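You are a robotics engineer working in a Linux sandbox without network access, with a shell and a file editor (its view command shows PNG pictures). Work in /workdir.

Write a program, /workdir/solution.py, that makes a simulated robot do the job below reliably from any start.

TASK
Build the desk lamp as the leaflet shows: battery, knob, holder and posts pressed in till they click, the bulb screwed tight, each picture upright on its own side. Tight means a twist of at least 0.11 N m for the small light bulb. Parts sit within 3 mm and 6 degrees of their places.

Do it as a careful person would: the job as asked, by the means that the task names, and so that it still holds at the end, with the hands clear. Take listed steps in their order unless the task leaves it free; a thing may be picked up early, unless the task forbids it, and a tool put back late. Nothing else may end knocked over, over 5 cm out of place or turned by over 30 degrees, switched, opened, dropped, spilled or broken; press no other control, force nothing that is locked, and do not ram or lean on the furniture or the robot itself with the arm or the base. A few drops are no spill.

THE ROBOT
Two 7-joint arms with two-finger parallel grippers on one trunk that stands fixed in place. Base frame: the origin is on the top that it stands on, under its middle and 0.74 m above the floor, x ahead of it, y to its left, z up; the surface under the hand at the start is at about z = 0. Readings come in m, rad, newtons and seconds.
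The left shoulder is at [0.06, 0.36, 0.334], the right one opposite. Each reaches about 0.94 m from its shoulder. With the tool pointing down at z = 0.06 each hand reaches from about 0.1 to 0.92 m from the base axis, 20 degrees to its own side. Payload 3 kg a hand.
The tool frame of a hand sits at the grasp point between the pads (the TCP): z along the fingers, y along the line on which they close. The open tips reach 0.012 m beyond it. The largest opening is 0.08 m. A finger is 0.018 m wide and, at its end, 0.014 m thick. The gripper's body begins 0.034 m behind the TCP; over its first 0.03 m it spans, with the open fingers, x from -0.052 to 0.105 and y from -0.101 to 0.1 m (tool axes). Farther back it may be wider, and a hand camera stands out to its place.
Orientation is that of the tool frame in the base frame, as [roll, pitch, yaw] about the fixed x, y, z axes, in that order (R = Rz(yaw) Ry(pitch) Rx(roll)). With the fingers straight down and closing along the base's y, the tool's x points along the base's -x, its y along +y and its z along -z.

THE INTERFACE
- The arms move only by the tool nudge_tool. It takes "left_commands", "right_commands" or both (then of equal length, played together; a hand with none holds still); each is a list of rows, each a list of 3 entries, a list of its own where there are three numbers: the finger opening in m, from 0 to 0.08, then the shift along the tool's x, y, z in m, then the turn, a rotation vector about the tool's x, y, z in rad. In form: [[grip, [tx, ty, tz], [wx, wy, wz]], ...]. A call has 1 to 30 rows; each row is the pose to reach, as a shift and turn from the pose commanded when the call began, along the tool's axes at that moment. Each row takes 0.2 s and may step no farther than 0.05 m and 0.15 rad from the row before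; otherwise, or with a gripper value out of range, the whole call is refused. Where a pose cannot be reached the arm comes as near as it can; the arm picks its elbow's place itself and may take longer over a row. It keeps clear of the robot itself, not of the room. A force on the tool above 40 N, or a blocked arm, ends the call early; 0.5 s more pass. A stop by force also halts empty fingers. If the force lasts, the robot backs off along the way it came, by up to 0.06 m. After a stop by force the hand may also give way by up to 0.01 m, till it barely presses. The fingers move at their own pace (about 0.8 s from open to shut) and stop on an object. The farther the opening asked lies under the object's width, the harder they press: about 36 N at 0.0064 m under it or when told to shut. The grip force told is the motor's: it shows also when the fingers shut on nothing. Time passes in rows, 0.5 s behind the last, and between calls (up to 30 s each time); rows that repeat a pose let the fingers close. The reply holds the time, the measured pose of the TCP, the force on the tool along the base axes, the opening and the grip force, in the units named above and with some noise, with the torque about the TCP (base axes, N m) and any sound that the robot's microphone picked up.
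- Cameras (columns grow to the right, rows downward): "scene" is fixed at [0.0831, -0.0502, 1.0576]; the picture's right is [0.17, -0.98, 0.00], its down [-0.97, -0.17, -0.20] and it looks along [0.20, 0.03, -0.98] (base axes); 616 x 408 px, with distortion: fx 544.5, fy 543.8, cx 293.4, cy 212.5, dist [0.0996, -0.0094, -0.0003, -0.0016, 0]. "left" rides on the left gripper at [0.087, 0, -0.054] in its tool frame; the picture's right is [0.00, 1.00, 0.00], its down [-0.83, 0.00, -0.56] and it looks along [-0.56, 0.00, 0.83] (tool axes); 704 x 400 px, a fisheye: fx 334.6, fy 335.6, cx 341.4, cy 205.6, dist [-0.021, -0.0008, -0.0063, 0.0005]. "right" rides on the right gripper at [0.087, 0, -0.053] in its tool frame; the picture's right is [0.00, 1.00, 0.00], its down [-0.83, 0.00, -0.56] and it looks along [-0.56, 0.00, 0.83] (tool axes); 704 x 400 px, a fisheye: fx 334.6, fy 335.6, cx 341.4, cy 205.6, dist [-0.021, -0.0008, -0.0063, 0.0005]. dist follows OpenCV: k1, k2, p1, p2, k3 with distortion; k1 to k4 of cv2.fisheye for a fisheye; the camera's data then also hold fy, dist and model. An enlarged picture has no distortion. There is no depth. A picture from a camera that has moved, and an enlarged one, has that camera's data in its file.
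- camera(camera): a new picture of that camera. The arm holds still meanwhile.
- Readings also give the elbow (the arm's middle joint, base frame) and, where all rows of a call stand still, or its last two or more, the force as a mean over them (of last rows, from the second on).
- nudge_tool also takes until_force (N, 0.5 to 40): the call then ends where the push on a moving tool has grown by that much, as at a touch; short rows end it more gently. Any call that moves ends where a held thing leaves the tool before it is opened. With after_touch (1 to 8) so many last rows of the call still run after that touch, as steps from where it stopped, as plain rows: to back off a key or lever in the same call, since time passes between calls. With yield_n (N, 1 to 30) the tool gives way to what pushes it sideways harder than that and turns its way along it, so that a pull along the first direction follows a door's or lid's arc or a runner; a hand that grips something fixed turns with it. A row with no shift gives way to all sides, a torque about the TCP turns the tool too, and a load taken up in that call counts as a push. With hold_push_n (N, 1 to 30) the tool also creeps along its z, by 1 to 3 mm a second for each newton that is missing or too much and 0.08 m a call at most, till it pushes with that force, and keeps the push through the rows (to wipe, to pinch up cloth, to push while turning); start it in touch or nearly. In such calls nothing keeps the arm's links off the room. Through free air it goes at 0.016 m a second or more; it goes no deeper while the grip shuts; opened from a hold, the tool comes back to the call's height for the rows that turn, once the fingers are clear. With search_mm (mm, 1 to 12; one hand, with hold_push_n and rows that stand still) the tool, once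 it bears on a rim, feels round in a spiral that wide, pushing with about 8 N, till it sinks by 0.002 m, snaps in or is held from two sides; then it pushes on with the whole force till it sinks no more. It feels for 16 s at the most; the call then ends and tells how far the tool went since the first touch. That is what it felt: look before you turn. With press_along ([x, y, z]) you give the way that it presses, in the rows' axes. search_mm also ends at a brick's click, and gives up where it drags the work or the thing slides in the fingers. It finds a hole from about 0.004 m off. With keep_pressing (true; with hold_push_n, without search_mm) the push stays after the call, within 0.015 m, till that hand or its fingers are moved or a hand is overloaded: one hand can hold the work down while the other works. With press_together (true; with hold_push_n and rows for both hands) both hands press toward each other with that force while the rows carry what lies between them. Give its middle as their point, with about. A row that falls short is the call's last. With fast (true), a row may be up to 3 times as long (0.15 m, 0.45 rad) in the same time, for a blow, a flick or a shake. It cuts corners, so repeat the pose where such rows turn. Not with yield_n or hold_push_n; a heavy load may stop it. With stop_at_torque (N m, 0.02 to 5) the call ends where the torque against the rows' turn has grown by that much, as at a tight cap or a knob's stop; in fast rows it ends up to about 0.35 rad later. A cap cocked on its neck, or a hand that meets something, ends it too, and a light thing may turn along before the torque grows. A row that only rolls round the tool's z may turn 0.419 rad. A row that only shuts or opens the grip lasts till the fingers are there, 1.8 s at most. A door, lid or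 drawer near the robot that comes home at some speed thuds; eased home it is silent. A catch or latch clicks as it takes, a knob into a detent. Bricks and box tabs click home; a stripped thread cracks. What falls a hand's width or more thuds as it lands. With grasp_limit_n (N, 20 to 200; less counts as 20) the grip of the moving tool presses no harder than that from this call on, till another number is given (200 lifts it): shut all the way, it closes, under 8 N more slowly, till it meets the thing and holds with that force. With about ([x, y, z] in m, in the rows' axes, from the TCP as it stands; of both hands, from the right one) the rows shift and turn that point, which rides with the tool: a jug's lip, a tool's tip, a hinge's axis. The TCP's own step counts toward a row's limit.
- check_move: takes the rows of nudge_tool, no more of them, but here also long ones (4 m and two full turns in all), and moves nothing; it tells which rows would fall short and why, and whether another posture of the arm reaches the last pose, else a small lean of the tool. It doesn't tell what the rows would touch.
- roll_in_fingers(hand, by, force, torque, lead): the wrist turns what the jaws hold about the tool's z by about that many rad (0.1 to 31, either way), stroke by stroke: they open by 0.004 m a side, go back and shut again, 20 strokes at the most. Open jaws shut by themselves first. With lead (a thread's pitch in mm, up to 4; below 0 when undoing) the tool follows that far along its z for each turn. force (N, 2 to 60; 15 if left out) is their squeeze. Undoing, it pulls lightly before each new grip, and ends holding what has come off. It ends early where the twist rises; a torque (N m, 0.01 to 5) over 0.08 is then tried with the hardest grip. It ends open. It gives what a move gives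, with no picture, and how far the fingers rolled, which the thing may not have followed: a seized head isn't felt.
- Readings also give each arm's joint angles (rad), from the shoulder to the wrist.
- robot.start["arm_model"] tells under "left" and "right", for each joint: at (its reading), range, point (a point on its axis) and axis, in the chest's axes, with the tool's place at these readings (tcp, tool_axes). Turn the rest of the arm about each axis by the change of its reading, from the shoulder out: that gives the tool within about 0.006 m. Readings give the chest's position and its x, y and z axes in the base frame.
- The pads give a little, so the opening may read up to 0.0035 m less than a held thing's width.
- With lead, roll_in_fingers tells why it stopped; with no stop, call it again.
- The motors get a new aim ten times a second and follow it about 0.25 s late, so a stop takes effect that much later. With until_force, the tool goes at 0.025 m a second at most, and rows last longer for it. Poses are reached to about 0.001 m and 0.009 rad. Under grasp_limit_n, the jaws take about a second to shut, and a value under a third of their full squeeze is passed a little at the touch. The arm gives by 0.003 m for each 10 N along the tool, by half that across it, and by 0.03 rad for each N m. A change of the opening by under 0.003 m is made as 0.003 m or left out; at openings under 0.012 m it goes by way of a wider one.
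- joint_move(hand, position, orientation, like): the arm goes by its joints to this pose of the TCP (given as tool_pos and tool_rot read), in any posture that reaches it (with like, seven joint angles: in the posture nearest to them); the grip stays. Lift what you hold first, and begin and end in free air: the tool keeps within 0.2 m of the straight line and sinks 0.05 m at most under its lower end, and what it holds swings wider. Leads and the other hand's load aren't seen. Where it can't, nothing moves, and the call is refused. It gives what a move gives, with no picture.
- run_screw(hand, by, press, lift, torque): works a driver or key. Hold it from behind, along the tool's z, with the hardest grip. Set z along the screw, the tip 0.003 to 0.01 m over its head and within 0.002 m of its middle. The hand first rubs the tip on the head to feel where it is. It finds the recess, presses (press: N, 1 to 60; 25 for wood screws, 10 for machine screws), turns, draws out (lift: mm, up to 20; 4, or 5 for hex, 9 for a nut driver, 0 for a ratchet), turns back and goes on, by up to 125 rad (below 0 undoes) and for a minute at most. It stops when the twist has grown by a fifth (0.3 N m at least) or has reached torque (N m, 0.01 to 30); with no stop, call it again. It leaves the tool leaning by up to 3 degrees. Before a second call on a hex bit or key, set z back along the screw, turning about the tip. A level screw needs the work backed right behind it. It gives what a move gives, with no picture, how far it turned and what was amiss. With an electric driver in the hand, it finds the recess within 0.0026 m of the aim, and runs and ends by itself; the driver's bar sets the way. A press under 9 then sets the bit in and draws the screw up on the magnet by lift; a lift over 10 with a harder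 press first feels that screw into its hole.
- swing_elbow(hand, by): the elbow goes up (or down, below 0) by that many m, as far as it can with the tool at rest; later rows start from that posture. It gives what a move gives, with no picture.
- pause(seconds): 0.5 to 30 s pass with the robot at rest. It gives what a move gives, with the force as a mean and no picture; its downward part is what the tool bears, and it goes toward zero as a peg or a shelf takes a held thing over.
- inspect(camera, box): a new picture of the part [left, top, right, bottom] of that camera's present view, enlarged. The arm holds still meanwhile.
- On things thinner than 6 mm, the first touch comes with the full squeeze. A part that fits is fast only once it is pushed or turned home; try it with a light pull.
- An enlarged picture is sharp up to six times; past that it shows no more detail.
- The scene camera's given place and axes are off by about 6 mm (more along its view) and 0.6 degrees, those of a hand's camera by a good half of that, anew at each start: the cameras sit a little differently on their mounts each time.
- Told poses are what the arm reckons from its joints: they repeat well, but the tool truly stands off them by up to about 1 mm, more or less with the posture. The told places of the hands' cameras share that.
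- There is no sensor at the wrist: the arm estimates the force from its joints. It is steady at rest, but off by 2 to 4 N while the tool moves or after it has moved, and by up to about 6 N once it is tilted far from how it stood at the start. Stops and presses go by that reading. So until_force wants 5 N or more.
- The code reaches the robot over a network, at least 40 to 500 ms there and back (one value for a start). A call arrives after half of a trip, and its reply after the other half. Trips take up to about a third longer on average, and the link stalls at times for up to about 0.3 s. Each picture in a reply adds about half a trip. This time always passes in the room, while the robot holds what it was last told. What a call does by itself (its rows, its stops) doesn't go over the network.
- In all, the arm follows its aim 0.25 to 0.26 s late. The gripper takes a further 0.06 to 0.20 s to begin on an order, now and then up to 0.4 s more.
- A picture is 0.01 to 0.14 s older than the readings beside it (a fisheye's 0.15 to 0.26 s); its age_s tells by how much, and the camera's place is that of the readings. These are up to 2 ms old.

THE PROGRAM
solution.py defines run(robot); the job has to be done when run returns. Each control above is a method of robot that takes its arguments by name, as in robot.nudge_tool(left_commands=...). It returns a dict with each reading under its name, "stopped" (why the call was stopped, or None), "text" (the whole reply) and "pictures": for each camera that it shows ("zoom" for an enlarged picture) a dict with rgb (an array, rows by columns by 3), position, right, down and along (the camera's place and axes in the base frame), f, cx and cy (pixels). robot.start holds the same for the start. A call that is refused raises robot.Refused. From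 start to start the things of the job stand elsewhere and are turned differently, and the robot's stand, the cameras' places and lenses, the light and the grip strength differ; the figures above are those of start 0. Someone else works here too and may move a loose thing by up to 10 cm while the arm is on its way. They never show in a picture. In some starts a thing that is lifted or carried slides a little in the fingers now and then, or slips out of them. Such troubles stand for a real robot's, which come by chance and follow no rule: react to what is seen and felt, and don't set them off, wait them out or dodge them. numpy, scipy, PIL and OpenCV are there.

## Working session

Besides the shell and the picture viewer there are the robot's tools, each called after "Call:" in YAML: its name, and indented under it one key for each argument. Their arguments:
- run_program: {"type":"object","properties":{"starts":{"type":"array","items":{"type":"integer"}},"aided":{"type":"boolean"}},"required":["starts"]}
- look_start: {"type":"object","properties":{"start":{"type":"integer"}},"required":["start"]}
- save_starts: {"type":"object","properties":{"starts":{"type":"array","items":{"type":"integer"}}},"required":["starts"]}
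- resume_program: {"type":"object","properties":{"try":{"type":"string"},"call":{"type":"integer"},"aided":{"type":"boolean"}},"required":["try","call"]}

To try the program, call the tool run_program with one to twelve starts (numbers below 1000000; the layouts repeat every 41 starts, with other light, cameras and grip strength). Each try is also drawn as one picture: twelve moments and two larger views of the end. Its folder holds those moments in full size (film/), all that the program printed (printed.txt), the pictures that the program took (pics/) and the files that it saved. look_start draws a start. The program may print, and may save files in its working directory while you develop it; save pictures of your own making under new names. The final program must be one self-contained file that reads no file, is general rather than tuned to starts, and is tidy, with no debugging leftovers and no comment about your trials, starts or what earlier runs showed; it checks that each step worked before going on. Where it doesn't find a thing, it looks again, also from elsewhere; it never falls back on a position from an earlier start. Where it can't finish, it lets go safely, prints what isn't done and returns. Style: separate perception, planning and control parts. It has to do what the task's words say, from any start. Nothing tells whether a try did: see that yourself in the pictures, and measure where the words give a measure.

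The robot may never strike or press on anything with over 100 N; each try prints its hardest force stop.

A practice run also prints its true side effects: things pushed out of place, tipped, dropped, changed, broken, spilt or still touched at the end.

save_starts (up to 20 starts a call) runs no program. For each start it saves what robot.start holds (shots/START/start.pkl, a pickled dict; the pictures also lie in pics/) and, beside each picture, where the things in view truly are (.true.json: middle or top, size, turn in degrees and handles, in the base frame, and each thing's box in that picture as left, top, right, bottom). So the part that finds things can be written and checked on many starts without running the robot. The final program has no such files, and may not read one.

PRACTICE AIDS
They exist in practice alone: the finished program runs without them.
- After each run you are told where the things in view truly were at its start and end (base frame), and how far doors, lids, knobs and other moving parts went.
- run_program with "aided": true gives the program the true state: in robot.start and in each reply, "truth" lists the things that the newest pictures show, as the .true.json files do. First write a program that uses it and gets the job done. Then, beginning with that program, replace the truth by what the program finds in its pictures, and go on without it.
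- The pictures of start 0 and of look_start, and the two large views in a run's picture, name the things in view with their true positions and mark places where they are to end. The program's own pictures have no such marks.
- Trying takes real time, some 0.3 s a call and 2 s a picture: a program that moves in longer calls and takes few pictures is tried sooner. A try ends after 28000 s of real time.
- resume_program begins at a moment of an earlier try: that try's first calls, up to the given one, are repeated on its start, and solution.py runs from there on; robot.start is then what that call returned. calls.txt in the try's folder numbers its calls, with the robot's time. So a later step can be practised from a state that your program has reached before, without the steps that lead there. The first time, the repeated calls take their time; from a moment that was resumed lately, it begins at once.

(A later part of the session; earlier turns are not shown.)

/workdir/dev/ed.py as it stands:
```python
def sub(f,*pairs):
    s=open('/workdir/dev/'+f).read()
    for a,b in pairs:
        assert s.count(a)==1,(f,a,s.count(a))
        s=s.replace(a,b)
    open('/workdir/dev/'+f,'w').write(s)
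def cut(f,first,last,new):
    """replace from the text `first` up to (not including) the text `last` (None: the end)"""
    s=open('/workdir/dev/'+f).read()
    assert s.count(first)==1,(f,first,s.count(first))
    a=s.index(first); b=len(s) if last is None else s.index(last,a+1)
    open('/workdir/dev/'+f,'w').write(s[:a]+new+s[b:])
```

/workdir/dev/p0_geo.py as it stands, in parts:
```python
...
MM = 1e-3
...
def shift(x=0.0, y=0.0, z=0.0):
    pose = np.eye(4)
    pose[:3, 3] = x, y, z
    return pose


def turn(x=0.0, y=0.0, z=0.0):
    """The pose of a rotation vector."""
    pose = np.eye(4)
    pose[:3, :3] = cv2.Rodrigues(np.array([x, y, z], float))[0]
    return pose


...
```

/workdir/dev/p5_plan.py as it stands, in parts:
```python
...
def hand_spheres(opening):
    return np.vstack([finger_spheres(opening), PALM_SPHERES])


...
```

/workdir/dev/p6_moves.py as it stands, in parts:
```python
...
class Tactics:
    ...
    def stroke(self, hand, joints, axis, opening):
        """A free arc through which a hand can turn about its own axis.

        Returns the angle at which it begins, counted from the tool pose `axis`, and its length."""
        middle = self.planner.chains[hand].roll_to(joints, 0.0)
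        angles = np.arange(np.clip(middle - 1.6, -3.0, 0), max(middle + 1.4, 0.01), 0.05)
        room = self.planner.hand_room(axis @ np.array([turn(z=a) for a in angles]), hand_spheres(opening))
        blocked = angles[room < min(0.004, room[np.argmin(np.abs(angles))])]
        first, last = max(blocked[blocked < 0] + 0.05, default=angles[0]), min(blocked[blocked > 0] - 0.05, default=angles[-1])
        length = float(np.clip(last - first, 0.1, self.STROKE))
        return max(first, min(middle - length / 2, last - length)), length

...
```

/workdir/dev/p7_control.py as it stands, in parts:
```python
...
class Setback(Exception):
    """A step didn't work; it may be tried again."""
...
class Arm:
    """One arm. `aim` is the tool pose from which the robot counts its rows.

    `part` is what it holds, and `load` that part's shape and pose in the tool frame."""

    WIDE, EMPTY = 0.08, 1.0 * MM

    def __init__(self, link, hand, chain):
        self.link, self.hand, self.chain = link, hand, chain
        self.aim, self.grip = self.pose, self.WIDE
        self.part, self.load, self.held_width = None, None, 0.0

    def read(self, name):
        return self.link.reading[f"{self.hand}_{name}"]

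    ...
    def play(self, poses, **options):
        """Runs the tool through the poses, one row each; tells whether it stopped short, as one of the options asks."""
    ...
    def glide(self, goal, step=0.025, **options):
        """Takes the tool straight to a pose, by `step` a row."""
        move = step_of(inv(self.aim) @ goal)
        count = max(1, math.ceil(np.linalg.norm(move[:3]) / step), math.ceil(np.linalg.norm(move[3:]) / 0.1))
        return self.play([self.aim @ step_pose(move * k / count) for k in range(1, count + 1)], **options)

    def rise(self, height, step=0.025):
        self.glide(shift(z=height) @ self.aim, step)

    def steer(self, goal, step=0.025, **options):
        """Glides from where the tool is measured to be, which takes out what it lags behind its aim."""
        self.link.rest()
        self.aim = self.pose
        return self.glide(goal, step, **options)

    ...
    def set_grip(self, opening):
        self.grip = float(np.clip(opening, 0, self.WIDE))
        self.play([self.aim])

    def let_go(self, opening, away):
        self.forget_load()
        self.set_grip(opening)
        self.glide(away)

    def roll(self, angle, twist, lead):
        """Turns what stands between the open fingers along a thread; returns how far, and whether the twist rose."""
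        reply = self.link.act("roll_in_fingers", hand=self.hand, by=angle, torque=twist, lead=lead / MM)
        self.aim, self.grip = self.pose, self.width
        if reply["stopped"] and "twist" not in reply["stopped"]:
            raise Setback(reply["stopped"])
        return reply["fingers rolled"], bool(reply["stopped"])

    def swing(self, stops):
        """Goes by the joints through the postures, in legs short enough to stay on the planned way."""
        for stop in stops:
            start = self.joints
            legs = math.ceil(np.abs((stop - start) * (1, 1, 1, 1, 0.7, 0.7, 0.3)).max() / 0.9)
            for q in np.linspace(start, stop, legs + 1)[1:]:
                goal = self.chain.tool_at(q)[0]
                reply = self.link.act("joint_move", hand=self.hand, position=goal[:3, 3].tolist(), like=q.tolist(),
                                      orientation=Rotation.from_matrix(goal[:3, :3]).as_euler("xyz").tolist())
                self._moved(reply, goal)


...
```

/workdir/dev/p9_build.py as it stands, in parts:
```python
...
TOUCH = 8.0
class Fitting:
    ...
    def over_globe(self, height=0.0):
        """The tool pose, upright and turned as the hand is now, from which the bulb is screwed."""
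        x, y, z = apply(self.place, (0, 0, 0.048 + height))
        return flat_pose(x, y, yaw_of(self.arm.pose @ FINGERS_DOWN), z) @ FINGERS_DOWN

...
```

```bash
cd /workdir/dev; cat p9_build.py; cat x_debug.py; cat resume.sh log.sh
```

```text
# ======================================================================================
# Control: building the lamp
# ======================================================================================

TOUCH = 8.0


class Fitting:
    """One attempt to make a held part fast in its seat; `aside` moves the aim off the seat by a little."""

    PRESS, TWIST, LEAD, THREAD = 32.0, 0.145, 2.8 * MM, 5 * math.pi
    MOUTH, HOME = 2.5 * MM, 2.0 * MM

    def __init__(self, crew, scout, part, reach, aside):
        self.crew, self.scout, self.part, self.reach, self.aside = crew, scout, part, reach, aside
        self.world, self.arm = crew.world, crew.arms[reach.hand]
        self.seat = inv(self.world.things["base"].pose) @ reach.pose
        self.clicks_before, self.turned, self.fast, self.tool = crew.link.clicks, 0.0, False, reach.tool

    @property
    def place(self):
        return self.world.things["base"].pose @ self.seat

    @property
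    def proud(self):
        return (inv(self.place) @ self.arm.held.pose)[2, 3]

    @property
    def at_rim(self):
        return self.proud > self.part.entry - self.MOUTH

    @property
    def clicked(self):
        return self.crew.link.clicks > self.clicks_before

    def over(self, height):
        """The tool pose that holds the part at a height over its seat."""
        return shift(z=height) @ self.place @ self.aside @ inv(self.arm.load.pose)

    def gauge_panel(self):
        """Measures a panel where its lower end, which is hard to tell from the base's wood, shows against the table."""
        near = max(np.array([(35.5, 0, 3), (-35.5, 0, 3)]) * MM, key=lambda end: apply(self.arm.load.pose, end)[0])
        self.arm.glide(self.crew.tactics.backdrop(self.reach, apply(self.arm.load.pose, near)))
        self.scout.gauge(self.arm.hand)
        self.arm.glide(self.reach.before, 0.015)

    def line_up(self):
        """Brings the part to just over its seat; False if a close look shows that the reach has to be planned anew."""
        arm, part = self.arm, self.part
        self.crew.travel(arm.hand, self.reach.posture)
        if part.fit == "slide":
            self.gauge_panel()
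        for height in (0.016, 0.008):
            self.scout.locate(arm.hand, "base")
            if part.fit != "slide":
                self.scout.gauge(arm.hand)
            distance, angle = gap(self.over(self.reach.short), self.reach.tool)
            if distance > 0.008 or angle > 0.1:
                return False
            if arm.steer(self.over(part.entry + height), until_force=TOUCH):
                arm.rise(0.02)
                raise Setback(f"the {part.name} met something over its seat")
        arm.home_in(self.over(part.entry + 0.002), arm.load.pose[:3, 3])
        return True

    def lower(self):
        """Lowers the part till it bears: slowly through the mouth and over the last stretch."""
        entry, end = self.part.entry, self.reach.short - 0.002
        heights = [*np.arange(entry + 0.001, entry - 0.004, -0.0012), *np.arange(entry - 0.005, 0.012, -0.008),
                   *np.arange(min(entry - 0.005, 0.01), end, -0.002), end]
        for _ in range(3):
            rest = [self.over(height) for height in heights if height < self.proud or height == end]
            if not self.arm.play(rest, until_force=TOUCH) or self.part.fit != "slide" or self.at_rim or self.proud < self.HOME:
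                return

    def draw_back(self, distance):
        if distance:
            self.arm.glide(shift(*-distance * self.place[:3, 0]) @ self.arm.aim, 0.001)

    def insert(self, feel):
        """Lowers the part and presses what has to click; with `feel`, it first feels round for the way in."""
        arm, fit, short = self.arm, self.part.fit, self.reach.short
        self.clicks_before = self.crew.link.clicks
        self.lower()
        if feel and fit in ("click", "loose") and self.at_rim and not self.clicked:
            arm.play([arm.aim] * 5, hold_push_n=12.0, search_mm=2.5, press_along=(-arm.pose[2, :3]).tolist())
        if fit == "click" and not self.clicked:
            arm.relax()
            self.draw_back(self.part.draw)
            arm.glide(shift(z=short - 0.012 - self.proud) @ arm.aim, 0.0015, until_force=self.PRESS * (0.6 if short else 1))
        arm.relax()
        if fit in ("click", "loose") and not self.clicked:
            self.scout.gauge(arm.hand)
        still_out = {"click": self.part.entry - 0.0015, "screw": 0.011, "slide": 0.012, "loose": 0.004}[fit]
        if self.proud > still_out and not (fit == "click" and self.clicked):
            arm.rise(self.part.entry + 0.012 - self.proud)
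            raise Setback(f"the {self.part.name} didn't go in")

    def release(self):
        self.tool, self.fast = self.arm.aim, self.part.fit in ("slide", "loose") or self.part.fit == "click" and self.clicked
        self.world.put(self.part.name, Thing(self.part.shape, self.place), "base")
        self.arm.let_go(self.reach.grasp.opening, shift(z=0.06) @ self.tool)

    def over_globe(self, height=0.0):
        """The tool pose, upright and turned as the hand is now, from which the bulb is screwed."""
        x, y, z = apply(self.place, (0, 0, 0.048 + height))
        return flat_pose(x, y, yaw_of(self.arm.pose @ FINGERS_DOWN), z) @ FINGERS_DOWN

    def screw(self):
        """Turns the bulb in, stroke by stroke, till the twist has risen twice running."""
        arm, stops, limit = self.arm, 0, self.turned + 1.4 * self.THREAD
        arm.grip = 0.05
        arm.steer(self.over_globe(0.04))
        while stops < 2 and self.turned < limit:
            if arm.steer(self.over_globe(), until_force=2 * TOUCH):
                arm.rise(0.05)
                raise Setback("the fingers don't get round the bulb")
            first, length = self.crew.tactics.stroke(arm.hand, arm.joints, self.over_globe(), arm.grip)
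            with suppress(OutOfReach):
                arm.glide(self.over_globe() @ turn(z=first))
            arm.steer(self.over_globe())
            rolled, stopped = arm.roll(length, self.TWIST, self.LEAD)
            self.turned, stops = self.turned + rolled, stops + 1 if stopped else 0
        arm.rise(0.06)
        self.fast = stops == 2

    def press_home(self):
        """Presses a part that is all but in its seat down with a fingertip."""
        arm, tool, clicks = self.arm, self.tool, self.crew.link.clicks
        tip = np.array([np.clip(-0.3 * tool[2, 0], -0.009, 0.009), 0.005, 0.012])
        on_top = shift(*apply(self.place, (self.part.draw, 0, self.part.shape.high[2])) - apply(tool, tip)) @ tool
        arm.steer(shift(z=0.04) @ on_top)
        arm.set_grip(0.0)
        arm.steer(shift(z=-0.002) @ on_top, until_force=TOUCH)
        self.draw_back(2 * self.part.draw)
        arm.steer(shift(z=-0.014) @ arm.aim, 0.002, until_force=self.PRESS if self.part.fit == "click" else 12.0)
        arm.let_go(0.04, shift(z=0.05) @ arm.aim)
        self.fast = self.crew.link.clicks > clicks

    def make_sure(self):
        """Screws or presses the part home unless it is fast, and looks whether it is down; tells whether it is."""
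        arm, part = self.arm, self.part
        for _ in range(3):
            if not self.fast:
                self.crew.return_to(arm.hand, shift(z=0.06) @ self.tool, self.reach.posture)
                self.scout.locate(arm.hand, "base")
                self.screw() if part.fit == "screw" else self.press_home()
            self.scout.locate(arm.hand, "base")
            proud = self.scout.confirm(arm.hand, part.name)
            if self.fast and self.turned > 0.9 * self.THREAD or proud < self.HOME and (self.fast or part.fit != "screw"):
                return True
            self.fast = False
        self.world.put(part.name, Thing(part.shape, shift(z=proud) @ self.place))
        return False


class Builder:
    """Brings part after part from where it lies to its seat."""

    PATIENCE, STEPS_A_PART = 12, 40
    FEELING = [(0, 0), (0, 0), (0, 0), (1, 0), (-1, 0), (0, 1), (0, -1), (2, 0), (-2, 0)]

    def __init__(self, robot):
        self.crew = Crew(robot)
        self.scout = Scout(self.crew)
        self.world, self.tactics, self.arms = self.crew.world, self.crew.tactics, self.crew.arms
        self.misses, self.source, self.fitting = 0, None, None

    @property
    def holder(self):
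        """The arm that holds a part, or None."""
        return next((arm for arm in self.arms.values() if arm.part), None)

    def close_on(self, arm, part, grasp, pose):
        """Goes straight in to the grasp, shuts the fingers and makes sure that the part is between them."""
        tool = pose @ grasp.pose
        arm.grip = grasp.opening
        if arm.steer(tool @ shift(z=-0.035), until_force=TOUCH) or arm.steer(tool, until_force=TOUCH):
            grazed = gap(arm.pose, tool)[0] < 0.0025
            arm.glide(arm.aim @ shift(z=-0.001 if grazed else -0.04))
            if not grazed:
                raise Lost(part.name, "or something else was in the fingers' way")
        arm.set_grip(0.0)
        arm.link.rest()
        if not max(grasp.width - 0.0036, arm.EMPTY) < arm.width < grasp.width + 0.002:
            arm.let_go(grasp.opening, tool @ shift(z=-0.06))
            raise Lost(part.name, "didn't come to lie between the fingers")
        in_hand = inv(arm.pose) @ pose
        in_hand[1, 3] -= apply(in_hand, grasp.pose[:3, 3])[1]
        arm.hold(part, in_hand)

    def pick(self, part, reach):
        """Picks the part up, unless a close look shows that the reach has to be planned anew."""
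        arm = self.arms[reach.hand]
        self.crew.travel(reach.hand, reach.posture)
        arm.set_grip(reach.grasp.gape)
        self.scout.locate(reach.hand, part.name)
        pose = self.world.things[part.name].pose
        distance, angle = gap(pose @ reach.grasp.pose, reach.tool)
        if distance < 0.005 and angle < 0.1 and self.tactics.feasible([replace(reach, pose=pose)], [part.name]):
            self.close_on(arm, part, reach.grasp, pose)
            self.source = pose, self.world.carriers[part.name]
            self.world.take(part.name)
            arm.rise(0.045, 0.012)

    def put_down(self, part, reach):
        arm = self.arms[reach.hand]
        self.crew.travel(reach.hand, reach.posture)
        self.scout.gauge(reach.hand)
        if gap(reach.pose @ inv(arm.load.pose), reach.pose @ reach.grasp.pose)[0] > 0.004:
            return
        arm.steer(shift(z=reach.short - 0.5 * MM) @ reach.pose @ inv(arm.load.pose), until_force=6.0)
        self.world.put(part.name, Thing(part.shape, reach.pose), self.source[1] if reach.pose is self.source[0] else None)
        arm.let_go(reach.grasp.opening, arm.aim @ shift(z=-0.06))

    def hand_over(self, part, give, take):
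        giver, taker = self.arms[give.hand], self.arms[take.hand]
        self.crew.travel(give.hand, give.posture)
        giver.steer(give.tool)
        self.crew.travel(take.hand, take.posture, alone=False)
        taker.set_grip(take.grasp.gape)
        self.scout.gauge(give.hand)
        view = self.crew.look(take.hand, grown(giver.held, 0.008))
        pose, match = in_fingers(view, giver.held, giver.pose, IN_OTHER_HAND)
        pose = pose if match > 0.3 else giver.held.pose
        distance, angle = gap(pose @ take.grasp.pose, take.tool)
        giver.load.pose = inv(giver.pose) @ pose
        if distance < 0.008 and angle < 0.12 and self.tactics.clearance(giver.grasp, take.grasp) > 2 * MM:
            self.close_on(taker, part, take.grasp, pose)
            giver.let_go(give.grasp.opening, giver.aim @ shift(z=-0.06))

    def seat(self, part, reach):
        """Lines the part up over its seat, lowers it in and lets go."""
        x, y = np.array(self.FEELING[self.misses % len(self.FEELING)]) * MM
        fitting = Fitting(self.crew, self.scout, part, reach, shift(x * (2 if part.fit == "slide" else 1) + part.draw / 3, y))
        if fitting.line_up():
            self.misses += 1
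            fitting.insert(feel=self.misses % 2 == 0)
            self.fitting = fitting
            fitting.release()

    def shove(self, reach, push):
        """Pushes the base along the table with open fingers."""
        arm = self.arms[reach.hand]
        self.crew.travel(reach.hand, reach.posture)
        arm.set_grip(arm.WIDE)
        self.scout.locate(reach.hand, "base")
        base = self.world.things["base"]
        if gap(base.pose @ reach.grasp.pose, reach.tool)[0] > 0.005:
            return
        if not arm.steer(reach.tool, until_force=TOUCH):
            arm.glide(shift(*push + 0.009 * unit(push)) @ arm.aim, 0.003, until_force=20.0)
            pushed = (arm.pose[:3, 3] - reach.tool[:3, 3]) @ unit(push) - 0.009
            self.world.move("base", shift(*max(pushed, 0) * unit(push)) @ base.pose)
            arm.glide(shift(*-0.006 * unit(push)) @ arm.aim)
        arm.rise(0.06)
        self.scout.locate(reach.hand, "base")

    def way_back(self, arm):
        """A reach that puts the arm's load back where it was taken from, or None."""
        return cheapest(self.tactics.laying(arm.part, arm.hand, arm.grasp, [self.source[0]]))

    def advance(self, part):
        """Takes the part one step toward its seat."""
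        arm, finals = self.holder, self.tactics.final_grasps(part)
        if arm is None:
            step, reaches = self.pick, [self.tactics.pick(part, self.world.things[part.name].pose, finals).reach]
            if reaches[0] is None and (shove := self.tactics.shove(part)):
                return self.shove(*shove)
        elif reach := cheapest(self.tactics.seatings(part, arm.hand, [arm.grasp])):
            step, reaches = self.seat, [reach]
        elif meeting := self.tactics.meeting(part, arm.hand, arm.grasp, finals):
            step, reaches = self.hand_over, meeting
        else:
            step, reaches = self.put_down, [self.tactics.resting_place(part, arm.hand, arm.grasp, finals) or self.way_back(arm)]
        if reaches[0] is None:
            raise Setback(f"there is no way on with the {part.name}")
        try:
            step(part, *reaches)
        except Setback:
            self.tactics.tried += reaches
            raise

    def is_seated(self, part):
        return self.world.carriers.get(part.name) == "base"

    def fit(self, part):
        """Works at one part till it is seated; looks over the table again when things go astray or setbacks pile up."""
        self.misses, self.tactics.tried = 0, []
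        setbacks, doubtful = 0, False
        for _ in range(self.STEPS_A_PART):
            try:
                if self.world.astray or doubtful:
                    doubtful = False
                    self.scout.resurvey()
                if not self.is_seated(part):
                    self.advance(part)
                elif self.fitting.make_sure():
                    return
                else:
                    raise Setback(f"the {part.name} stands proud")
            except Setback as setback:
                print(f"Setback: {setback}")
                setbacks += 1
                doubtful = setbacks % 4 == 3
                if isinstance(setback, Lost) and not (self.holder and setback.name == part.name):
                    self.world.astray.add(setback.name)
                if setbacks == self.PATIENCE:
                    break
        raise Setback(f"the {part.name} couldn't be fitted")

    def build(self):
        for attempts_left in (2, 1, 0):
            try:
                self.scout.survey()
                break
            except Setback as setback:
                print(f"Setback: {setback}")
                if not attempts_left:
                    raise
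        for part in STEPS:
            self.fit(part)

    def withdraw(self):
        """Puts down whatever is still held and takes both hands clear."""
        for _ in range(3):
            try:
                if arm := self.holder:
                    if reach := self.way_back(arm):
                        self.put_down(arm.part, reach)
                for hand in HANDS:
                    self.crew.park(hand)
                if not self.holder:
                    return
            except Setback as setback:
                print(f"Setback: {setback}")


def run(robot):
    builder = Builder(robot)
    try:
        builder.build()
        print("The lamp is built.")
    except Setback as setback:
        undone = ", ".join(part.name for part in STEPS if not builder.is_seated(part))
        print(f"Stopped, because {setback}. Not fitted: {undone}.")
    builder.withdraw()


# ---- development hooks (not part of the final program) ----
import pickle, time, sys, traceback, os
np.set_printoptions(precision=2, suppress=True, linewidth=170)
_D = dict(calls=0, fits=0, crew=None, t0=time.time())
_logf = open('log.txt', 'w', buffering=1); _print0 = print
def print(*a, **k):
    _print0(*a, **k, file=_logf)
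    if str(a[0]).startswith(('Stopped', 'The lamp')): _print0(*a)
def _who(n=2):
    f = sys._getframe(n); names = []
    while f and len(names) < 6:
        if f.f_code.co_name not in ('act', 'play', 'glide', 'steer', 'swing', '_act', 'rise', '_moved', 'rest', 'set_grip', '<genexpr>', '<module>', 'run', '_run', 'wrapper'): names.append(f.f_code.co_name)
        f = f.f_back
    return names[0] if names else ''
_act0 = Link.act
def _act(self, control, **a):
    _D['calls'] += 1
    r = _act0(self, control, **a)
    if r.get('truth'):
        with open('truth.pkl', 'ab') as f: pickle.dump((_D['calls'], r['truth']), f)
    if control == 'inspect':
        if r.get('heard'): print('     heard at inspect', r['heard'])
        return r
    hand = a.get('hand') or ('left' if 'left_commands' in a else 'right' if 'right_commands' in a else _D.get('hand', 'left'))
    _D['hand'] = hand
    extra = {k: v[:60] if isinstance(v, str) else v for k, v in r.items() if k not in _D.setdefault('keys', set(self.robot.start)) and k not in ('truth',) and 'mean force' not in k and 'joints allow' not in k and not k.startswith('stop')}
    opts = {k: v for k, v in a.items() if k not in ('left_commands', 'right_commands', 'position', 'orientation', 'like', 'hand', 'seconds')}
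    rows = a.get(hand + '_commands')
    print('%4d %6.1f %-9s %-5s %-10s' % (_D['calls'], r['clock'], _who(), hand, control[:10]), np.array(r[hand + '_tool_pos']) * 1e3, 'F', np.array(r[hand + '_force']).round(1),
          'Mz %.2f w %.1f g %.0f' % (r[hand + '_torque'][2], r[hand + '_grip_width'] * 1e3, r[hand + '_grasp_force']),
          ('rows %d %s' % (len(rows), np.r_[rows[-1][1], rows[-1][2]] * 1e3)) if rows else '', opts or '', extra or '', (r['stopped'] or '').replace('the force on the tool changed by as much as was asked', 'force').split('; the commanded')[0])
    with open('texts.txt', 'a') as f: f.write('--- %d %s\n%s\n' % (_D['calls'], control, r['text']))
    return r
Link.act = _act
_snap0 = Eye.snap
def _snap(self, *a, **k):
    v = _snap0(self, *a, **k); v.call = _D['calls']; v.hand = self.arm.hand; v.tool = self.arm.pose
    return v
Eye.snap = _snap
def _name(shape):
    for k, v in list(globals().items()) + list(PANELS.items()):
        if v is shape: return k
    return shape.pieces and [(type(p).__name__, p.points, p.colour, p.traced) for p in shape.pieces]
_refine0 = refine
def refine(views, thing, frame, spread, reach, blockers=()):
    pose, match = _refine0(views, thing, frame, spread, reach, blockers)
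    who = sys._getframe(1).f_code.co_name
    who = sys._getframe(2).f_code.co_name if who == 'settle' else who
    if who not in ('respin', 'spot', 'find_leaflet', 'in_fingers', 'in_seat'): _record(who, views, thing, frame, spread, reach, blockers, pose, match)
    return pose, match
_inf0 = in_fingers
def in_fingers(view, held, tool, spread=IN_HAND):
    pose, match = _inf0(view, held, tool, spread); _record('gauge' if spread is IN_HAND else 'taker', [view], held, tool, spread, .002, [], pose, match); return pose, match
_ins0 = in_seat
def in_seat(view, thing, blockers):
    pose, match = _ins0(view, thing, blockers); _record('confirm', [view], thing, thing.pose, SEATED, .003, blockers, pose, match); return pose, match
def _record(who, views, thing, frame, spread, reach, blockers, pose, match):
        _D['fits'] += 1; v = views[-1]
        d = step_of(inv(frame) @ pose @ inv(thing.pose) @ frame)
        print('     fit %d (call %d) %s %s match %.2f moved' % (_D['fits'], v.call, who, str(_name(thing.shape))[:8], match), d * 1e3)
        with open('fits.pkl', 'ab') as f:
            pickle.dump(dict(n=_D['fits'], call=v.call, who=who, shape=_name(thing.shape), prior=thing.pose, pose=pose, frame=frame, spread=spread, reach=reach, match=match,
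                             blockers=[(_name(b.shape), b.pose) for b in blockers], hands=[(_name(b.shape), b.pose) for b in v.hands], cam=v.pose, f=v.f, c=v.centre, tool=v.tool,
                             balance=v.balance, jpg=cv2.imencode('.jpg', v.rgb, [cv2.IMWRITE_JPEG_QUALITY, 97])[1]), f)
_wide0 = Scout.wide_views
def _wide(self, survey):
    vs = _wide0(self, survey)
    for v in vs:
        with open('wide.pkl', 'ab') as f:
            pickle.dump(dict(call=v.call, hands=[(_name(b.shape), b.pose) for b in v.hands], cam=v.pose, f=v.f, c=v.centre, balance=v.balance, jpg=cv2.imencode('.jpg', v.rgb, [cv2.IMWRITE_JPEG_QUALITY, 97])[1]), f)
    return vs
Scout.wide_views = _wide
_run0 = run
def run(robot):
    try: _run0(robot)
    except Exception:
        print('Error', traceback.format_exc()); _print0(traceback.format_exc()[-600:])
    print('===== end after call', _D['calls'], 'cpu %.0f real %.0f' % (time.process_time(), time.time() - _D['t0']))
_fit0 = Builder.fit
def _fit(self, part):
    _D['crew'] = self.crew
    c = self.crew
    print('=====', part.name, 'after call', _D['calls'], 'cpu %.0f real %.0f' % (time.process_time(), time.time() - _D['t0']))
    state = dict(things={n: (_name(t.shape), t.pose) for n, t in c.world.things.items()}, carriers=dict(c.world.carriers), wall=c.world.right_wall, calls=_D['calls'],
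                 eyes={h: (e.mount, e.balance, {k: v for k, v in e.lens.items()}) for h, e in c.eyes.items()}, start={k: v for k, v in c.link.robot.start.items() if k != 'pictures'} if 'start' not in _D else _D['start'],
                 grips={h: a.grip for h, a in c.arms.items()}, part=part.name)
    pickle.dump(state, open('state_%s.pkl' % part.name.replace(' ', ''), 'wb'))
    return _fit0(self, part)
Builder.fit = _fit
def _shape(n): return PANELS[n] if n in PANELS else globals()[n]
def restore(robot, path):
    st = pickle.load(open(path, 'rb')); _D['start'] = st['start']; _D['calls'] = st['calls']
    now = dict(robot.start)
    robot.start.setdefault('arm_model', st['start']['arm_model'])
    robot.start['pictures'] = {h: st['eyes'][h][2] for h in HANDS}
    for k, v in st['start'].items(): robot.start.setdefault(k, v)
    b = Builder(robot); c = b.crew
    c.link.act('pause', seconds=.5)
    for h in HANDS:
        c.eyes[h].mount, c.eyes[h].balance, _ = st['eyes'][h]; c.arms[h].grip = st['grips'][h]; c.arms[h].aim = c.arms[h].pose
    for n, (s, p) in st['things'].items(): c.world.put(n, Thing(_shape(s), p), st['carriers'][n])
    c.world.right_wall = st['wall']
    return b, [p.name for p in STEPS].index(st['part'])

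#!/bin/bash
# usage: resume.sh run part [last-part] [extra files]   -> builds a solution that goes on from the saved state
cd /workdir/dev; run=$1; part=$2; last=$3; shift 3
cat > /tmp/x_resume.py <<EOF
def run(robot):
    builder, k = restore(robot, '/workdir/runs/$run/state_$part.pkl')
    for part in STEPS[k:]:
        builder.fit(part)
        if part.name.replace(' ', '') == '$last': break
    pickle.dump(0, open('end.pkl', 'wb'))
    try: Builder.fit(builder, STEPS[STEPS.index(part) + 1]) if False else None
    except Exception: pass
    for hand in HANDS: builder.crew.park(hand)
EOF
./build.sh x_debug.py /tmp/x_resume.py "$@"
python3 -c "
import pickle; print('resume at call', pickle.load(open('/workdir/runs/$run/state_$part.pkl','rb'))['calls'])"
#!/bin/bash
# usage: log.sh run first-call last-call     (or: log.sh run  -> setbacks only)
f=/workdir/runs/$1/log.txt; [ -f $f ] || f=/workdir/runs/$1/printed.txt
if [ -z "$2" ]; then awk '/^ *[0-9]+ +[0-9.]+ /{c=$1} /^Setback|^=====|Error/{ if ($0!=p) printf "[%s] %s; ", c, ($1=="=====" ? $2 $3 : $0); p=$0}' $f | sed 's/Setback: //g; s/after//g' | cut -c1-${W:-900}; echo; exit; fi
awk -v a=$2 -v b=$3 '/^ *[0-9]+ +[0-9.]+ /{c=$1} c>=a && c<=b' $f | grep -v "${X:-joint_move.*g [0-9]* *$\|pause}" | sed -E 's/nudge_tool //; s/stopped in row ([0-9]+) \((left|right) hand\): /STOP\1 /g; s/the force on the tool changed by as much as was asked[^{]*/force /; s/\{.STOP[^,}]*//; s/ +/ /g; s/\[ /[/g; s/until_force/uf/; s/([0-9]\.[0-9])[0-9]+([] ])/\1\2/3g' | cut -c1-${W:-190}
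```

```bash
cd /workdir/dev; sed -n 296,330p p5_plan.py; sed -n 1,100p p6_moves.py; cat ed.py; cat build.sh; cat /tmp/x_exp.py
```

```text
            around = np.minimum(room_to_boxes(placed, self.world.boxes()), room_between(placed, other))
            return np.minimum(around, self.arm_room(hand, q, other) + 0.015)

        def column(q, up_to):
            """How far the tool can rise straight from a posture toward a height, and its posture there."""
            rises = np.arange(0, max(up_to - height(q)[0], 0) + 0.02, 0.02)
            raised, valid = chain.solve(np.array([shift(z=rise) for rise in rises]) @ chain.tool_at(q), q)
            rooms = room(raised)
            valid &= (rooms > min(rooms[0] - 0.003, 0.012)) & (np.abs(raised[:, 6] - q[6]) < 0.3)
            last = max(int(np.argmin(np.r_[valid, False])) - 1, 0)
            return float(rises[last]), raised[last]

        def free(stops):
            ends = np.array([stops[0], stops[-1]])
            had, floor = room(ends), min(height(ends).min(), self.CRUISING) - 0.03
            for a, b in zip(stops, stops[1:]):
                q = np.linspace(a, b, 3 + int(np.abs((b - a) * (1, 1, 1, 1, 0.6, 0.6, 0.3)).max() / 0.025))
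                wanted = np.minimum(0.025, (had - 0.002 + 0.04 * np.abs(q[:, None] - ends).max(2)).min(1))
                if (height(q) < floor).any() or (room(q) < wanted).any():
                    return False
            return True

        if np.abs(goal - start).max() < 0.15 and free([start, goal]):
            return Route(0.0, [goal], 0.0)
        home = self.homes[hand]
        scatter = np.random.default_rng(0).normal(size=(80, 7)) * (0.5, 0.4, 0.3, 0.4, 0.5, 0.4, 0.6)
        detours = np.clip((start + goal + home) / 3 + scatter, chain.low + 0.2, chain.high - 0.2)
        columns = [(column(start, up_to), column(goal, up_to)) for up_to in self.CRUISING + np.array([0, 0.09, 0.18, -0.1])]
        for via in [[], [home], *detours[:, None]]:
            for (rise, first), (fall, last) in columns:
                if free([first, *via, last]):
                    return Route(rise, [*via, last], fall)
        return None


# ======================================================================================
# Planning: the parts, how each may be held, and the way from where it lies to its seat
# ======================================================================================

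@dataclass
class Grasp:
    """The tool's pose in a part's frame, the part's width between the pads, and the cost of a poor hold."""
    pose: np.ndarray
    width: float
    handicap: float = 0.0

    @property
    def opening(self):
        return min(self.width + 0.011, 0.08)

    @property
    def gape(self):
        """The opening at which the fingers leave the camera a clear view of the part."""
        return max(self.opening, 0.06)


@dataclass
class Part:
    """`seats` are equally right poses on the base; the part first meets its place `entry` above them.

    Once in the mouth, it is drawn back along its x by `draw`, so that what juts out ahead clears the rim."""
    name: str
    shape: Shape
    seats: list
    grasps: list
    entry: float
    fit: str = "loose"
    draw: float = 0.0


def pinches(height, width, turns, pitches, rolls=(0,), yaw=0, handicap=0.0):
    """Grasps at a height (mm) on a part's axis: turned about it in steps, pitched away from it and rolled (degrees)."""
    return [Grasp(shift(z=height * MM) @ turn(z=math.radians(yaw + 360 * k / turns)) @ FINGERS_DOWN
                  @ turn(y=math.radians(pitch)) @ turn(z=math.radians(roll)), width * MM, handicap)
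            for k in range(turns) for pitch in pitches for roll in rolls]


def seats(x, y, z, turns, yaw=0.0):
    return [flat_pose(x * MM, y * MM, yaw + 2 * math.pi * k / turns, z * MM) for k in range(turns)]


def panel(name, x, y):
    return Part(name, PANELS[name], seats(x, LAMP_AXIS_Y + y, DECK, 2, math.pi / 2 if x else 0.0),
                pinches(100, 3, 2, (0, 15, -15)), 110 * MM, "slide")


SIDEWAYS = (60, 75, 90, 105, 120, -60, -75, -90, -105, -120)
POST_NAMES = [f"post {k + 1}" for k in range(4)]
STEPS = [
    Part("battery", BATTERY, seats(CLIP_X, CONTROLS_Y, DECK, 1),
         pinches(14, 26.5, 2, (0, 10, -10, 20, -20, 30)) + pinches(17.5, 48.5, 2, (0, 12, -12, 25), yaw=90)
         + pinches(22, 26.5, 2, (0,), handicap=4.0), 9 * MM, "click", 2.4 * MM),
    Part("knob", KNOB, seats(SHAFT_X, CONTROLS_Y, 24.5, 12), pinches(14, 23.6, 12, (0, 25, -20)), 11 * MM, "click"),
    Part("holder", HOLDER, seats(0, LAMP_AXIS_Y, DECK, 4),
         pinches(23, 28, 24, (0,)) + pinches(0, 28, 24, SIDEWAYS) + pinches(13, 28, 24, SIDEWAYS)
         + pinches(7.5, 37, 24, (90,), (90, -90)), 11 * MM, "click"),
    Part("bulb", BULB, seats(0, LAMP_AXIS_Y, DECK + 10.7, 12),
         pinches(46, 35, 12, (0,)) + pinches(7, 13.4, 24, SIDEWAYS) + pinches(43.5, 35, 24, SIDEWAYS, (0, 20, -20)), 15 * MM, "screw"),
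    *[Part(name, POST, seats(x, y, DECK, 4), pinches(100, 16, 4, (0, 15, -15)), 11 * MM, "click")
      for name, (x, y) in zip(POST_NAMES, POST_HOLES)],
    panel("tree", 0, 40), panel("rocket", -40, 0), panel("star", 40, 0), panel("heart", 0, -40),
    Part("roof", ROOF, seats(0, LAMP_AXIS_Y, DECK + 110, 4), pinches(19.5, 18, 12, (0, 25, -20)), 9 * MM)]


@dataclass
class Reach:
    """A way for a hand to bring a grasp to a part's pose, or to `short` over it.

    The arm goes by its joints to `posture`, where the tool stands at `before`, and then straight on."""
    hand: str
    grasp: Grasp
    pose: np.ndarray
    before: np.ndarray
    short: float = 0.0
    posture: np.ndarray = None
    cost: float = math.inf

    @property
    def tool(self):
        return shift(z=self.short) @ self.pose @ self.grasp.pose


@dataclass
class Choice:
    """A reach to pick a part up, with the cost of the whole way to its seat and the changes of grasp on that way."""
    reach: Reach = None
    cost: float = math.inf
    changes: float = math.inf


def cheapest(options):
    return min(options, key=lambda option: option.cost, default=None)

def sub(f,*pairs):
    s=open('/workdir/dev/'+f).read()
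    for a,b in pairs:
        assert s.count(a)==1,(f,a,s.count(a))
        s=s.replace(a,b)
    open('/workdir/dev/'+f,'w').write(s)
def cut(f,first,last,new):
    """replace from the text `first` up to (not including) the text `last` (None: the end)"""
    s=open('/workdir/dev/'+f).read()
    assert s.count(first)==1,(f,first,s.count(first))
    a=s.index(first); b=len(s) if last is None else s.index(last,a+1)
    open('/workdir/dev/'+f,'w').write(s[:a]+new+s[b:])
#!/bin/bash
# usage: build.sh extra-files...
cd /workdir/dev; cat p[0-9]_*.py "$@" > ../solution.py; python3 -m py_compile ../solution.py
def run(robot):
    import pickle
    st = pickle.load(open('/workdir/runs/023_start2/state_bulb.pkl', 'rb'))
    for k, v in st['start'].items(): robot.start.setdefault(k, v)
    link = Link(robot); _D['calls'] = 408
    arm = Arm(link, 'left', Chain(st['start'], 'left'))
    def tell():
        link.act('pause', seconds=.5); r = link.reading
        y = {t['name'][:6]: t['yaw'] for t in r.get('truth', []) if 'bulb' in t['name'] or 'base' in t['name']}
        print('   T', y, 'hand %.1f' % math.degrees(yaw_of(arm.pose)), 'z %.1f' % (arm.pose[2,3]*1e3), 'F', arm.read('force'), 'M', arm.read('torque'), r.get('heard', ''))
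    link.act('pause', seconds=.5); arm.aim = arm.pose; arm.grip = .051; tell()
    arm.set_grip(0.0); tell()
    arm.play([arm.aim] * 8, hold_push_n=15.0); tell()
    for k in range(22):
        arm.play([arm.aim @ turn(z=a) for a in (.025, .05)]); tell()
    arm.set_grip(0.05); tell(); arm.rise(.06); tell()
```

```bash
cd /workdir; ls runs | tail -8; grep "^   T" runs/024_start2/log.txt | cut -c1-200; grep -n "nudge" runs/024_start2/log.txt | head -5 | cut -c1-250
```

```text
021_start3
021_start9
022_start0
023_start1
023_start2
023_start3
023_start4
024_start2
   T {'lamp b': 63.0, 'bulb h': -120.0, 'small ': 113.0} hand 91.3 z 79.0 F [-1.0, 2.0, -3.3] M [-0.24, -0.15, -0.16] 
   T {'lamp b': 63.0, 'bulb h': -120.0, 'small ': 113.0} hand 91.3 z 79.0 F [-1.0, 1.8, -3.1] M [-0.22, -0.17, -0.17] 
   T {'lamp b': 63.0, 'bulb h': -120.0, 'small ': 113.0} hand 91.3 z 78.6 F [-2.5, 2.8, 12.8] M [-0.19, -0.02, -0.1] 
   T {'lamp b': 63.0, 'bulb h': -120.0, 'small ': 110.0} hand 88.7 z 78.6 F [-5.6, 6.2, 15.0] M [-0.28, -0.03, -0.13] 
   T {'lamp b': 63.0, 'bulb h': -120.0, 'small ': 107.0} hand 85.7 z 78.6 F [-4.8, 5.1, 15.3] M [-0.24, 0.07, 0.04] 
   T {'lamp b': 63.0, 'bulb h': -120.0, 'small ': 104.0} hand 82.9 z 78.5 F [-5.5, 3.0, 15.9] M [-0.27, 0.23, -0.04] 
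   T {'lamp b': 63.0, 'bulb h': -120.0, 'small ': 102.0} hand 80.0 z 78.5 F [-5.4, 3.5, 14.7] M [-0.22, 0.14, -0.03] 
   T {'lamp b': 63.0, 'bulb h': -121.0, 'small ': 99.0} hand 77.2 z 78.4 F [-4.6, 5.1, 14.8] M [-0.06, 0.15, -0.03] 
   T {'lamp b': 63.0, 'bulb h': -121.0, 'small ': 96.0} hand 74.5 z 78.4 F [-4.8, 4.8, 15.5] M [-0.07, 0.12, 0.1] 
   T {'lamp b': 63.0, 'bulb h': -121.0, 'small ': 93.0} hand 71.8 z 78.4 F [-4.4, 5.5, 15.8] M [-0.09, 0.16, 0.21] 
   T {'lamp b': 63.0, 'bulb h': -121.0, 'small ': 90.0} hand 68.8 z 78.3 F [-4.9, 6.0, 14.3] M [-0.11, 0.25, 0.31] 
   T {'lamp b': 63.0, 'bulb h': -121.0, 'small ': 88.0} hand 66.0 z 78.3 F [-4.2, 5.7, 14.2] M [0.06, 0.31, 0.2] 
   T {'lamp b': 63.0, 'bulb h': -122.0, 'small ': 85.0} hand 63.1 z 78.2 F [-4.0, 5.8, 15.7] M [-0.05, 0.26, 0.25] 
   T {'lamp b': 63.0, 'bulb h': -122.0, 'small ': 82.0} hand 60.5 z 78.2 F [-5.2, 5.0, 15.4] M [0.09, 0.17, 0.2] 
   T {'lamp b': 63.0, 'bulb h': -122.0, 'small ': 79.0} hand 57.5 z 78.2 F [-4.0, 6.3, 14.3] M [-0.07, 0.26, 0.08] 
   T {'lamp b': 63.0, 'bulb h': -123.0, 'small ': 77.0} hand 54.7 z 78.0 F [-4.9, 5.5, 14.7] M [-0.04, 0.02, 0.31] 
   T {'lamp b': 63.0, 'bulb h': -123.0, 'small ': 77.0} hand 52.1 z 77.7 F [-4.3, 4.1, 11.3] M [-0.14, 0.14, 0.34] 
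   T {'lamp b': 63.0, 'bulb h': -124.0, 'small ': 76.0} hand 49.4 z 77.5 F [-4.5, 4.4, 9.9] M [-0.04, 0.3, 0.47] 
   T {'lamp b': 63.0, 'bulb h': -124.0, 'small ': 76.0} hand 46.6 z 77.1 F [-4.5, 4.2, 10.8] M [-0.08, 0.03, 0.49] 
   T {'lamp b': 63.0, 'bulb h': -125.0, 'small ': 76.0} hand 44.0 z 76.9 F [-5.7, 3.8, 11.0] M [0.0, -0.14, 0.61] 
   T {'lamp b': 62.0, 'bulb h': -126.0, 'small ': 74.0} hand 40.8 z 76.7 F [-3.8, 4.2, 6.4] M [-0.26, -0.15, 0.66] 
   T {'lamp b': 62.0, 'bulb h': -126.0, 'small ': 74.0} hand 38.1 z 76.3 F [-1.7, 2.7, 7.2] M [-0.03, -0.09, 0.61] 
   T {'lamp b': 62.0, 'bulb h': -126.0, 'small ': 74.0} hand 35.1 z 76.1 F [-3.6, 3.2, 7.7] M [-0.06, -0.08, 0.54] 
   T {'lamp b': 62.0, 'bulb h': -126.0, 'small ': 74.0} hand 32.5 z 75.9 F [-3.5, 4.5, 7.4] M [-0.12, 0.01, 0.52] 
   T {'lamp b': 62.0, 'bulb h': -126.0, 'small ': 74.0} hand 29.3 z 76.0 F [-3.0, 4.0, 8.1] M [-0.22, -0.03, 0.41] 
   T {'lamp b': 61.0, 'bulb h': -123.0, 'small ': 77.0} hand 29.2 z 76.1 F [0.1, 2.2, -1.8] M [-0.15, 0.04, 0.01] 
   T {'lamp b': 61.0, 'bulb h': -123.0, 'small ': 77.0} hand 28.7 z 133.4 F [0.3, 2.0, -1.8] M [-0.18, 0.04, 0.0] 
4: 411  786.0 _run_code left  nudge_tool [370.4  97.7  79. ] F [-1.  2. -3.] Mz -0.16 w 33.2 g 33 rows 1 [ 0. -0.  0. -0.  0.  0.]   
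7: 413  789.5 _run_code left  nudge_tool [371.1  97.2  78.7] F [-2.4  2.7 12.6] Mz -0.12 w 33.0 g 32 rows 8 [ 0. -0.  0. -0.  0.  0.] {'hold_push_n': 15.0}  
10: 415  791.8 _run_code left  nudge_tool [371.   97.4  78.6] F [-5.6  6.2 15.6] Mz -0.12 w 33.0 g 33 rows 2 [ 0.  0. -0.  0.  0. 50.]   
13: 417  794.0 _run_code left  nudge_tool [371.1  97.2  78.6] F [-5.1  5.1 15.3] Mz 0.05 w 33.0 g 33 rows 2 [ 0.  0. -0.  0. -0. 50.]   
16: 419  796.4 _run_code left  nudge_tool [370.8  97.3  78.5] F [-5.3  3.  15.9] Mz -0.02 w 33.0 g 33 rows 2 [ 0.  0. -0.  0.  0. 50.]   
```

```bash
cd /workdir/dev; cat > /tmp/e.py <<'EOF'
exec(open('/workdir/dev/ed.py').read())
sub('p6_moves.py',
 ("hand_spheres(opening))\n        blocked", "hand_spheres(opening), [\"bulb\"])\n        blocked"))
sub('p7_control.py',
 ('''    def swing(self, stops):''', '''    def wring(self, angle, squeeze, push):
        """Turns what stands between the open fingers while bearing down on it; returns the twist that was left."""
        opening, self.grip = self.grip, 0.0
        self.play([self.aim], grasp_limit_n=squeeze)
        self.play([self.aim @ turn(z=angle * share) for share in (0, 0, 0, 0, 0, 0.25, 0.5, 0.75, 1)], hold_push_n=push)
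        loaded, self.grip = self.read("torque")[2], opening
        self.play([self.aim], grasp_limit_n=self.NO_LIMIT)
        return loaded - self.read("torque")[2]

    def swing(self, stops):'''),
 ("WIDE, EMPTY = 0.08, 1.0 * MM", "WIDE, EMPTY, NO_LIMIT = 0.08, 1.0 * MM, 200"))
cut('p9_build.py', '    def screw(self):', '    def press_home', '''    def straddle_globe(self):
        """Brings the open fingers round the globe and back to where a stroke begins; returns that stroke's length."""
        arm = self.arm
        if arm.steer(self.over_globe(), until_force=2 * TOUCH):
            arm.rise(0.05)
            raise Setback("the fingers don't get round the bulb")
        first, length = self.crew.tactics.stroke(arm.hand, arm.joints, self.over_globe(), arm.grip)
        with suppress(OutOfReach):
            arm.glide(self.over_globe() @ turn(z=first))
        arm.steer(self.over_globe())
        return length

    def screw(self):
        """Runs the bulb down its thread, then tightens it under a push that keeps the light base from turning along."""
        arm, stopped, firm = self.arm, False, 0
        arm.grip = 0.05
        arm.steer(self.over_globe(0.04))
        while not stopped and (free_run := self.THREAD - 1.2 - self.turned) > 0.1:
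            rolled, stopped = arm.roll(min(self.straddle_globe(), free_run), self.TIGHT, self.LEAD)
            self.turned += rolled
        for _ in range(14):
            angle = min(self.straddle_globe(), 0.37)
            firm = firm + 1 if arm.wring(angle, squeeze=28.0, push=13.0) > 2 * self.TIGHT else 0
            self.turned += angle
            self.fast = firm >= (1 if self.turned > self.THREAD + 0.2 else 4)
            if self.fast:
                break
        arm.rise(0.06)

''')
sub('p9_build.py',
 ("PRESS, TWIST, LEAD, THREAD = 32.0, 0.145,", "PRESS, TIGHT, LEAD, THREAD = 32.0, 0.11,"),
 ("        arm.let_go(0.04, shift(z=0.05) @ arm.aim)\n", "        arm.rise(0.05)\n        arm.set_grip(0.04)\n"))
EOF
python3 /tmp/e.py; ./resume.sh 023_start2 bulb bulb; ./log.sh 023_start4 955 1115 | cut -c1-170 | grep "fit\|Setb"
```

```text
resume at call 239
Setback: the right arm fell short
Setback: the right arm fell short
 fit 102 (call 970) locate ROOF match 0.80 moved [-0.61 0.4 -0.3 -0.2 -1.6 1.9]
Setback: the right arm finds no free way
Setback: the right arm finds no free way
Setback: the right arm finds no free way
Setback: the right arm finds no free way
 fit 103 (call 983) locate [('Solid match 0.73 moved [-0.97 0.1 0.4 -0.7 1.2 3.4]
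 fit 104 (call 984) gauge ROOF match 0.34 moved [-0.26 -0.1 0.9 9.0 161.2 10.5]
 fit 105 (call 990) locate [('Solid match 0.69 moved [0.5 -0.79 0.3 -1.7 0.9 1.1]
 fit 106 (call 991) gauge ROOF match 0.33 moved [0.1 -0.05 -0.1 2.3 3.9 -1.6]
 fit 107 (call 994) locate [('Solid match 0.74 moved [-0.06 0.1 0.0 -0.4 1.2 -1.2]
 fit 108 (call 995) gauge ROOF match 0.37 moved [-3.02 0.0 2.1 4. 185.9 -7.7]
 fit 109 (call 1000) locate [('Solid match 0.74 moved [0.8 0.62 0.1 -0.3 0.7 0.2 ]
 fit 110 (call 1001) gauge ROOF match 0.34 moved [0.14 -0.0 0.3 0.9 -4.7 -11.1]
 fit 111 (call 1004) locate [('Solid match 0.72 moved [-0.24 -0. 0.2 -1.0 0.8 0.6]
 fit 112 (call 1005) gauge ROOF match 0.34 moved [0.09 -0.0 0.0 -1.0 -5.9 -7.5]
 fit 113 (call 1017) gauge ROOF match 0.36 moved [1.88 0.0 -1.9 -12.0 -71.6 -20.1]
Setback: the roof didn't go in
 fit 114 (call 1037) locate [('Solid match 0.72 moved [0.03 -0.0 0.1 -0.4 1.2 0.0]
 fit 115 (call 1038) gauge ROOF match 0.36 moved [-0.22 0.0 0.0 -7.2 5.9 -6.9]
 fit 116 (call 1041) locate [('Solid match 0.74 moved [0.36 -0.0 0.0 -0.5 0.2 0.2]
 fit 117 (call 1042) gauge ROOF match 0.37 moved [-0.09 0.0 0.2 -4.9 4.5 -4.2]
 fit 118 (call 1059) gauge ROOF match 0.37 moved [0.43 0.0 -0.7 -7.4 -76.4 -16.7]
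Setback: the roof didn't go in
 fit 119 (call 1065) locate [('Solid match 0.73 moved [-0.59 -0.4 0.3 -1.6 0.5 -1.3]
 fit 120 (call 1066) gauge ROOF match 0.40 moved [-0.19 -0.0 0.1 -2.4 7.0 -4.9]
 fit 121 (call 1069) locate [('Solid match 0.75 moved [0.09 0.2 0.2 -1.1 1.3 1.6]
 fit 122 (call 1070) gauge ROOF match 0.39 moved [0.03 -0.0 0.0 -2.3 4.7 -2.9]
 fit 123 (call 1080) gauge ROOF match 0.46 moved [-0.15 -0.0 -0.3 -5.8 -7.6 -39.1]
Setback: the roof didn't go in
 fit 124 (call 1086) locate [('Solid match 0.69 moved [0.52 0.6 0.2 0.1 0.5 -0.5]
 fit 125 (call 1087) gauge ROOF match 0.66 moved [-0.41 0.1 0.5 -6.4 24.5 -21.4]
 fit 126 (call 1090) locate [('Solid match 0.75 moved [0.06 -0.2 0.1 -1.2 1.4 0.2]
 fit 127 (call 1091) gauge ROOF match 0.67 moved [0.03 -0.0 -0. -0.4 0.1 -0.5]
 fit 128 (call 1104) gauge ROOF match 0.61 moved [-0.04 -0. -0.0 -0.5 -0.3 -0.9]
 fit 129 (call 1108) locate [('Solid match 0.79 moved [0.02 0.3 0.1 -0.3 1.2 -0.1]
 fit 130 (call 1109) confirm ROOF match 0.79 moved [-0.04 0.0 -1.1 0.3 -4.5 -2.8]
```

Call:
resume_program:
  try: "023_start2"
  call: 239
  aided: true

```text
start 2: the program ran to its end; ended at 734 s after 149 calls; force stops 0; side effects: none; picture: runs/025_start2/film.png
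truly, at the start (base frame, m): lamp base middle [0.399, 0.085, 0.018], turned 65.0 degrees; green tree panel middle [0.357, 0.521, 0.059], turned -69.0 degrees; blue rocket panel middle [0.417, 0.368, 0.059], turned -69.0 degrees; yellow star panel middle [0.446, 0.291, 0.059], turned -69.0 degrees; red heart panel middle [0.384, 0.443, 0.059], turned -69.0 degrees; lamp roof middle [0.154, 0.131, 0.012], turned 5.0 degrees; corner post middle [0.411, -0.078, 0.072], turned -86.0 degrees; corner post middle [0.415, -0.13, 0.072], turned -86.0 degrees; corner post middle [0.419, -0.182, 0.072], turned -86.0 degrees; corner post middle [0.423, -0.233, 0.072], turned -86.0 degrees; bulb holder middle [0.486, -0.076, 0.014], turned -110.0 degrees; small light bulb middle [0.591, -0.213, 0.014], turned -6.0 degrees; lamp battery middle [0.244, -0.077, 0.009], turned 35.0 degrees; dimmer knob middle [0.215, -0.215, 0.009], turned 90.0 degrees; lamp leaflet middle [0.635, 0.152, 0.133], turned -89.0 degrees; lamp parts stand middle [0.382, -0.158, 0.009], turned -86.0 degrees
truly, at the end (base frame, m): lamp base middle [0.397, 0.084, 0.018], turned 63.0 degrees; green tree panel middle [0.357, 0.521, 0.059], turned -69.0 degrees; blue rocket panel middle [0.417, 0.368, 0.059], turned -69.0 degrees; yellow star panel middle [0.446, 0.291, 0.059], turned -69.0 degrees; red heart panel middle [0.384, 0.443, 0.059], turned -69.0 degrees; lamp roof middle [0.154, 0.131, 0.012], turned 5.0 degrees; corner post middle [0.411, -0.078, 0.072], turned -86.0 degrees; corner post middle [0.415, -0.13, 0.072], turned -86.0 degrees; corner post middle [0.419, -0.182, 0.072], turned -86.0 degrees; corner post middle [0.423, -0.233, 0.072], turned -86.0 degrees; bulb holder middle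 [0.37, 0.097, 0.028], turned -121.0 degrees; small light bulb middle [0.371, 0.097, 0.061], turned 21.0 degrees; lamp battery middle [0.438, 0.035, 0.029], turned 63.0 degrees; dimmer knob middle [0.465, 0.09, 0.033], turned 179.0 degrees
```

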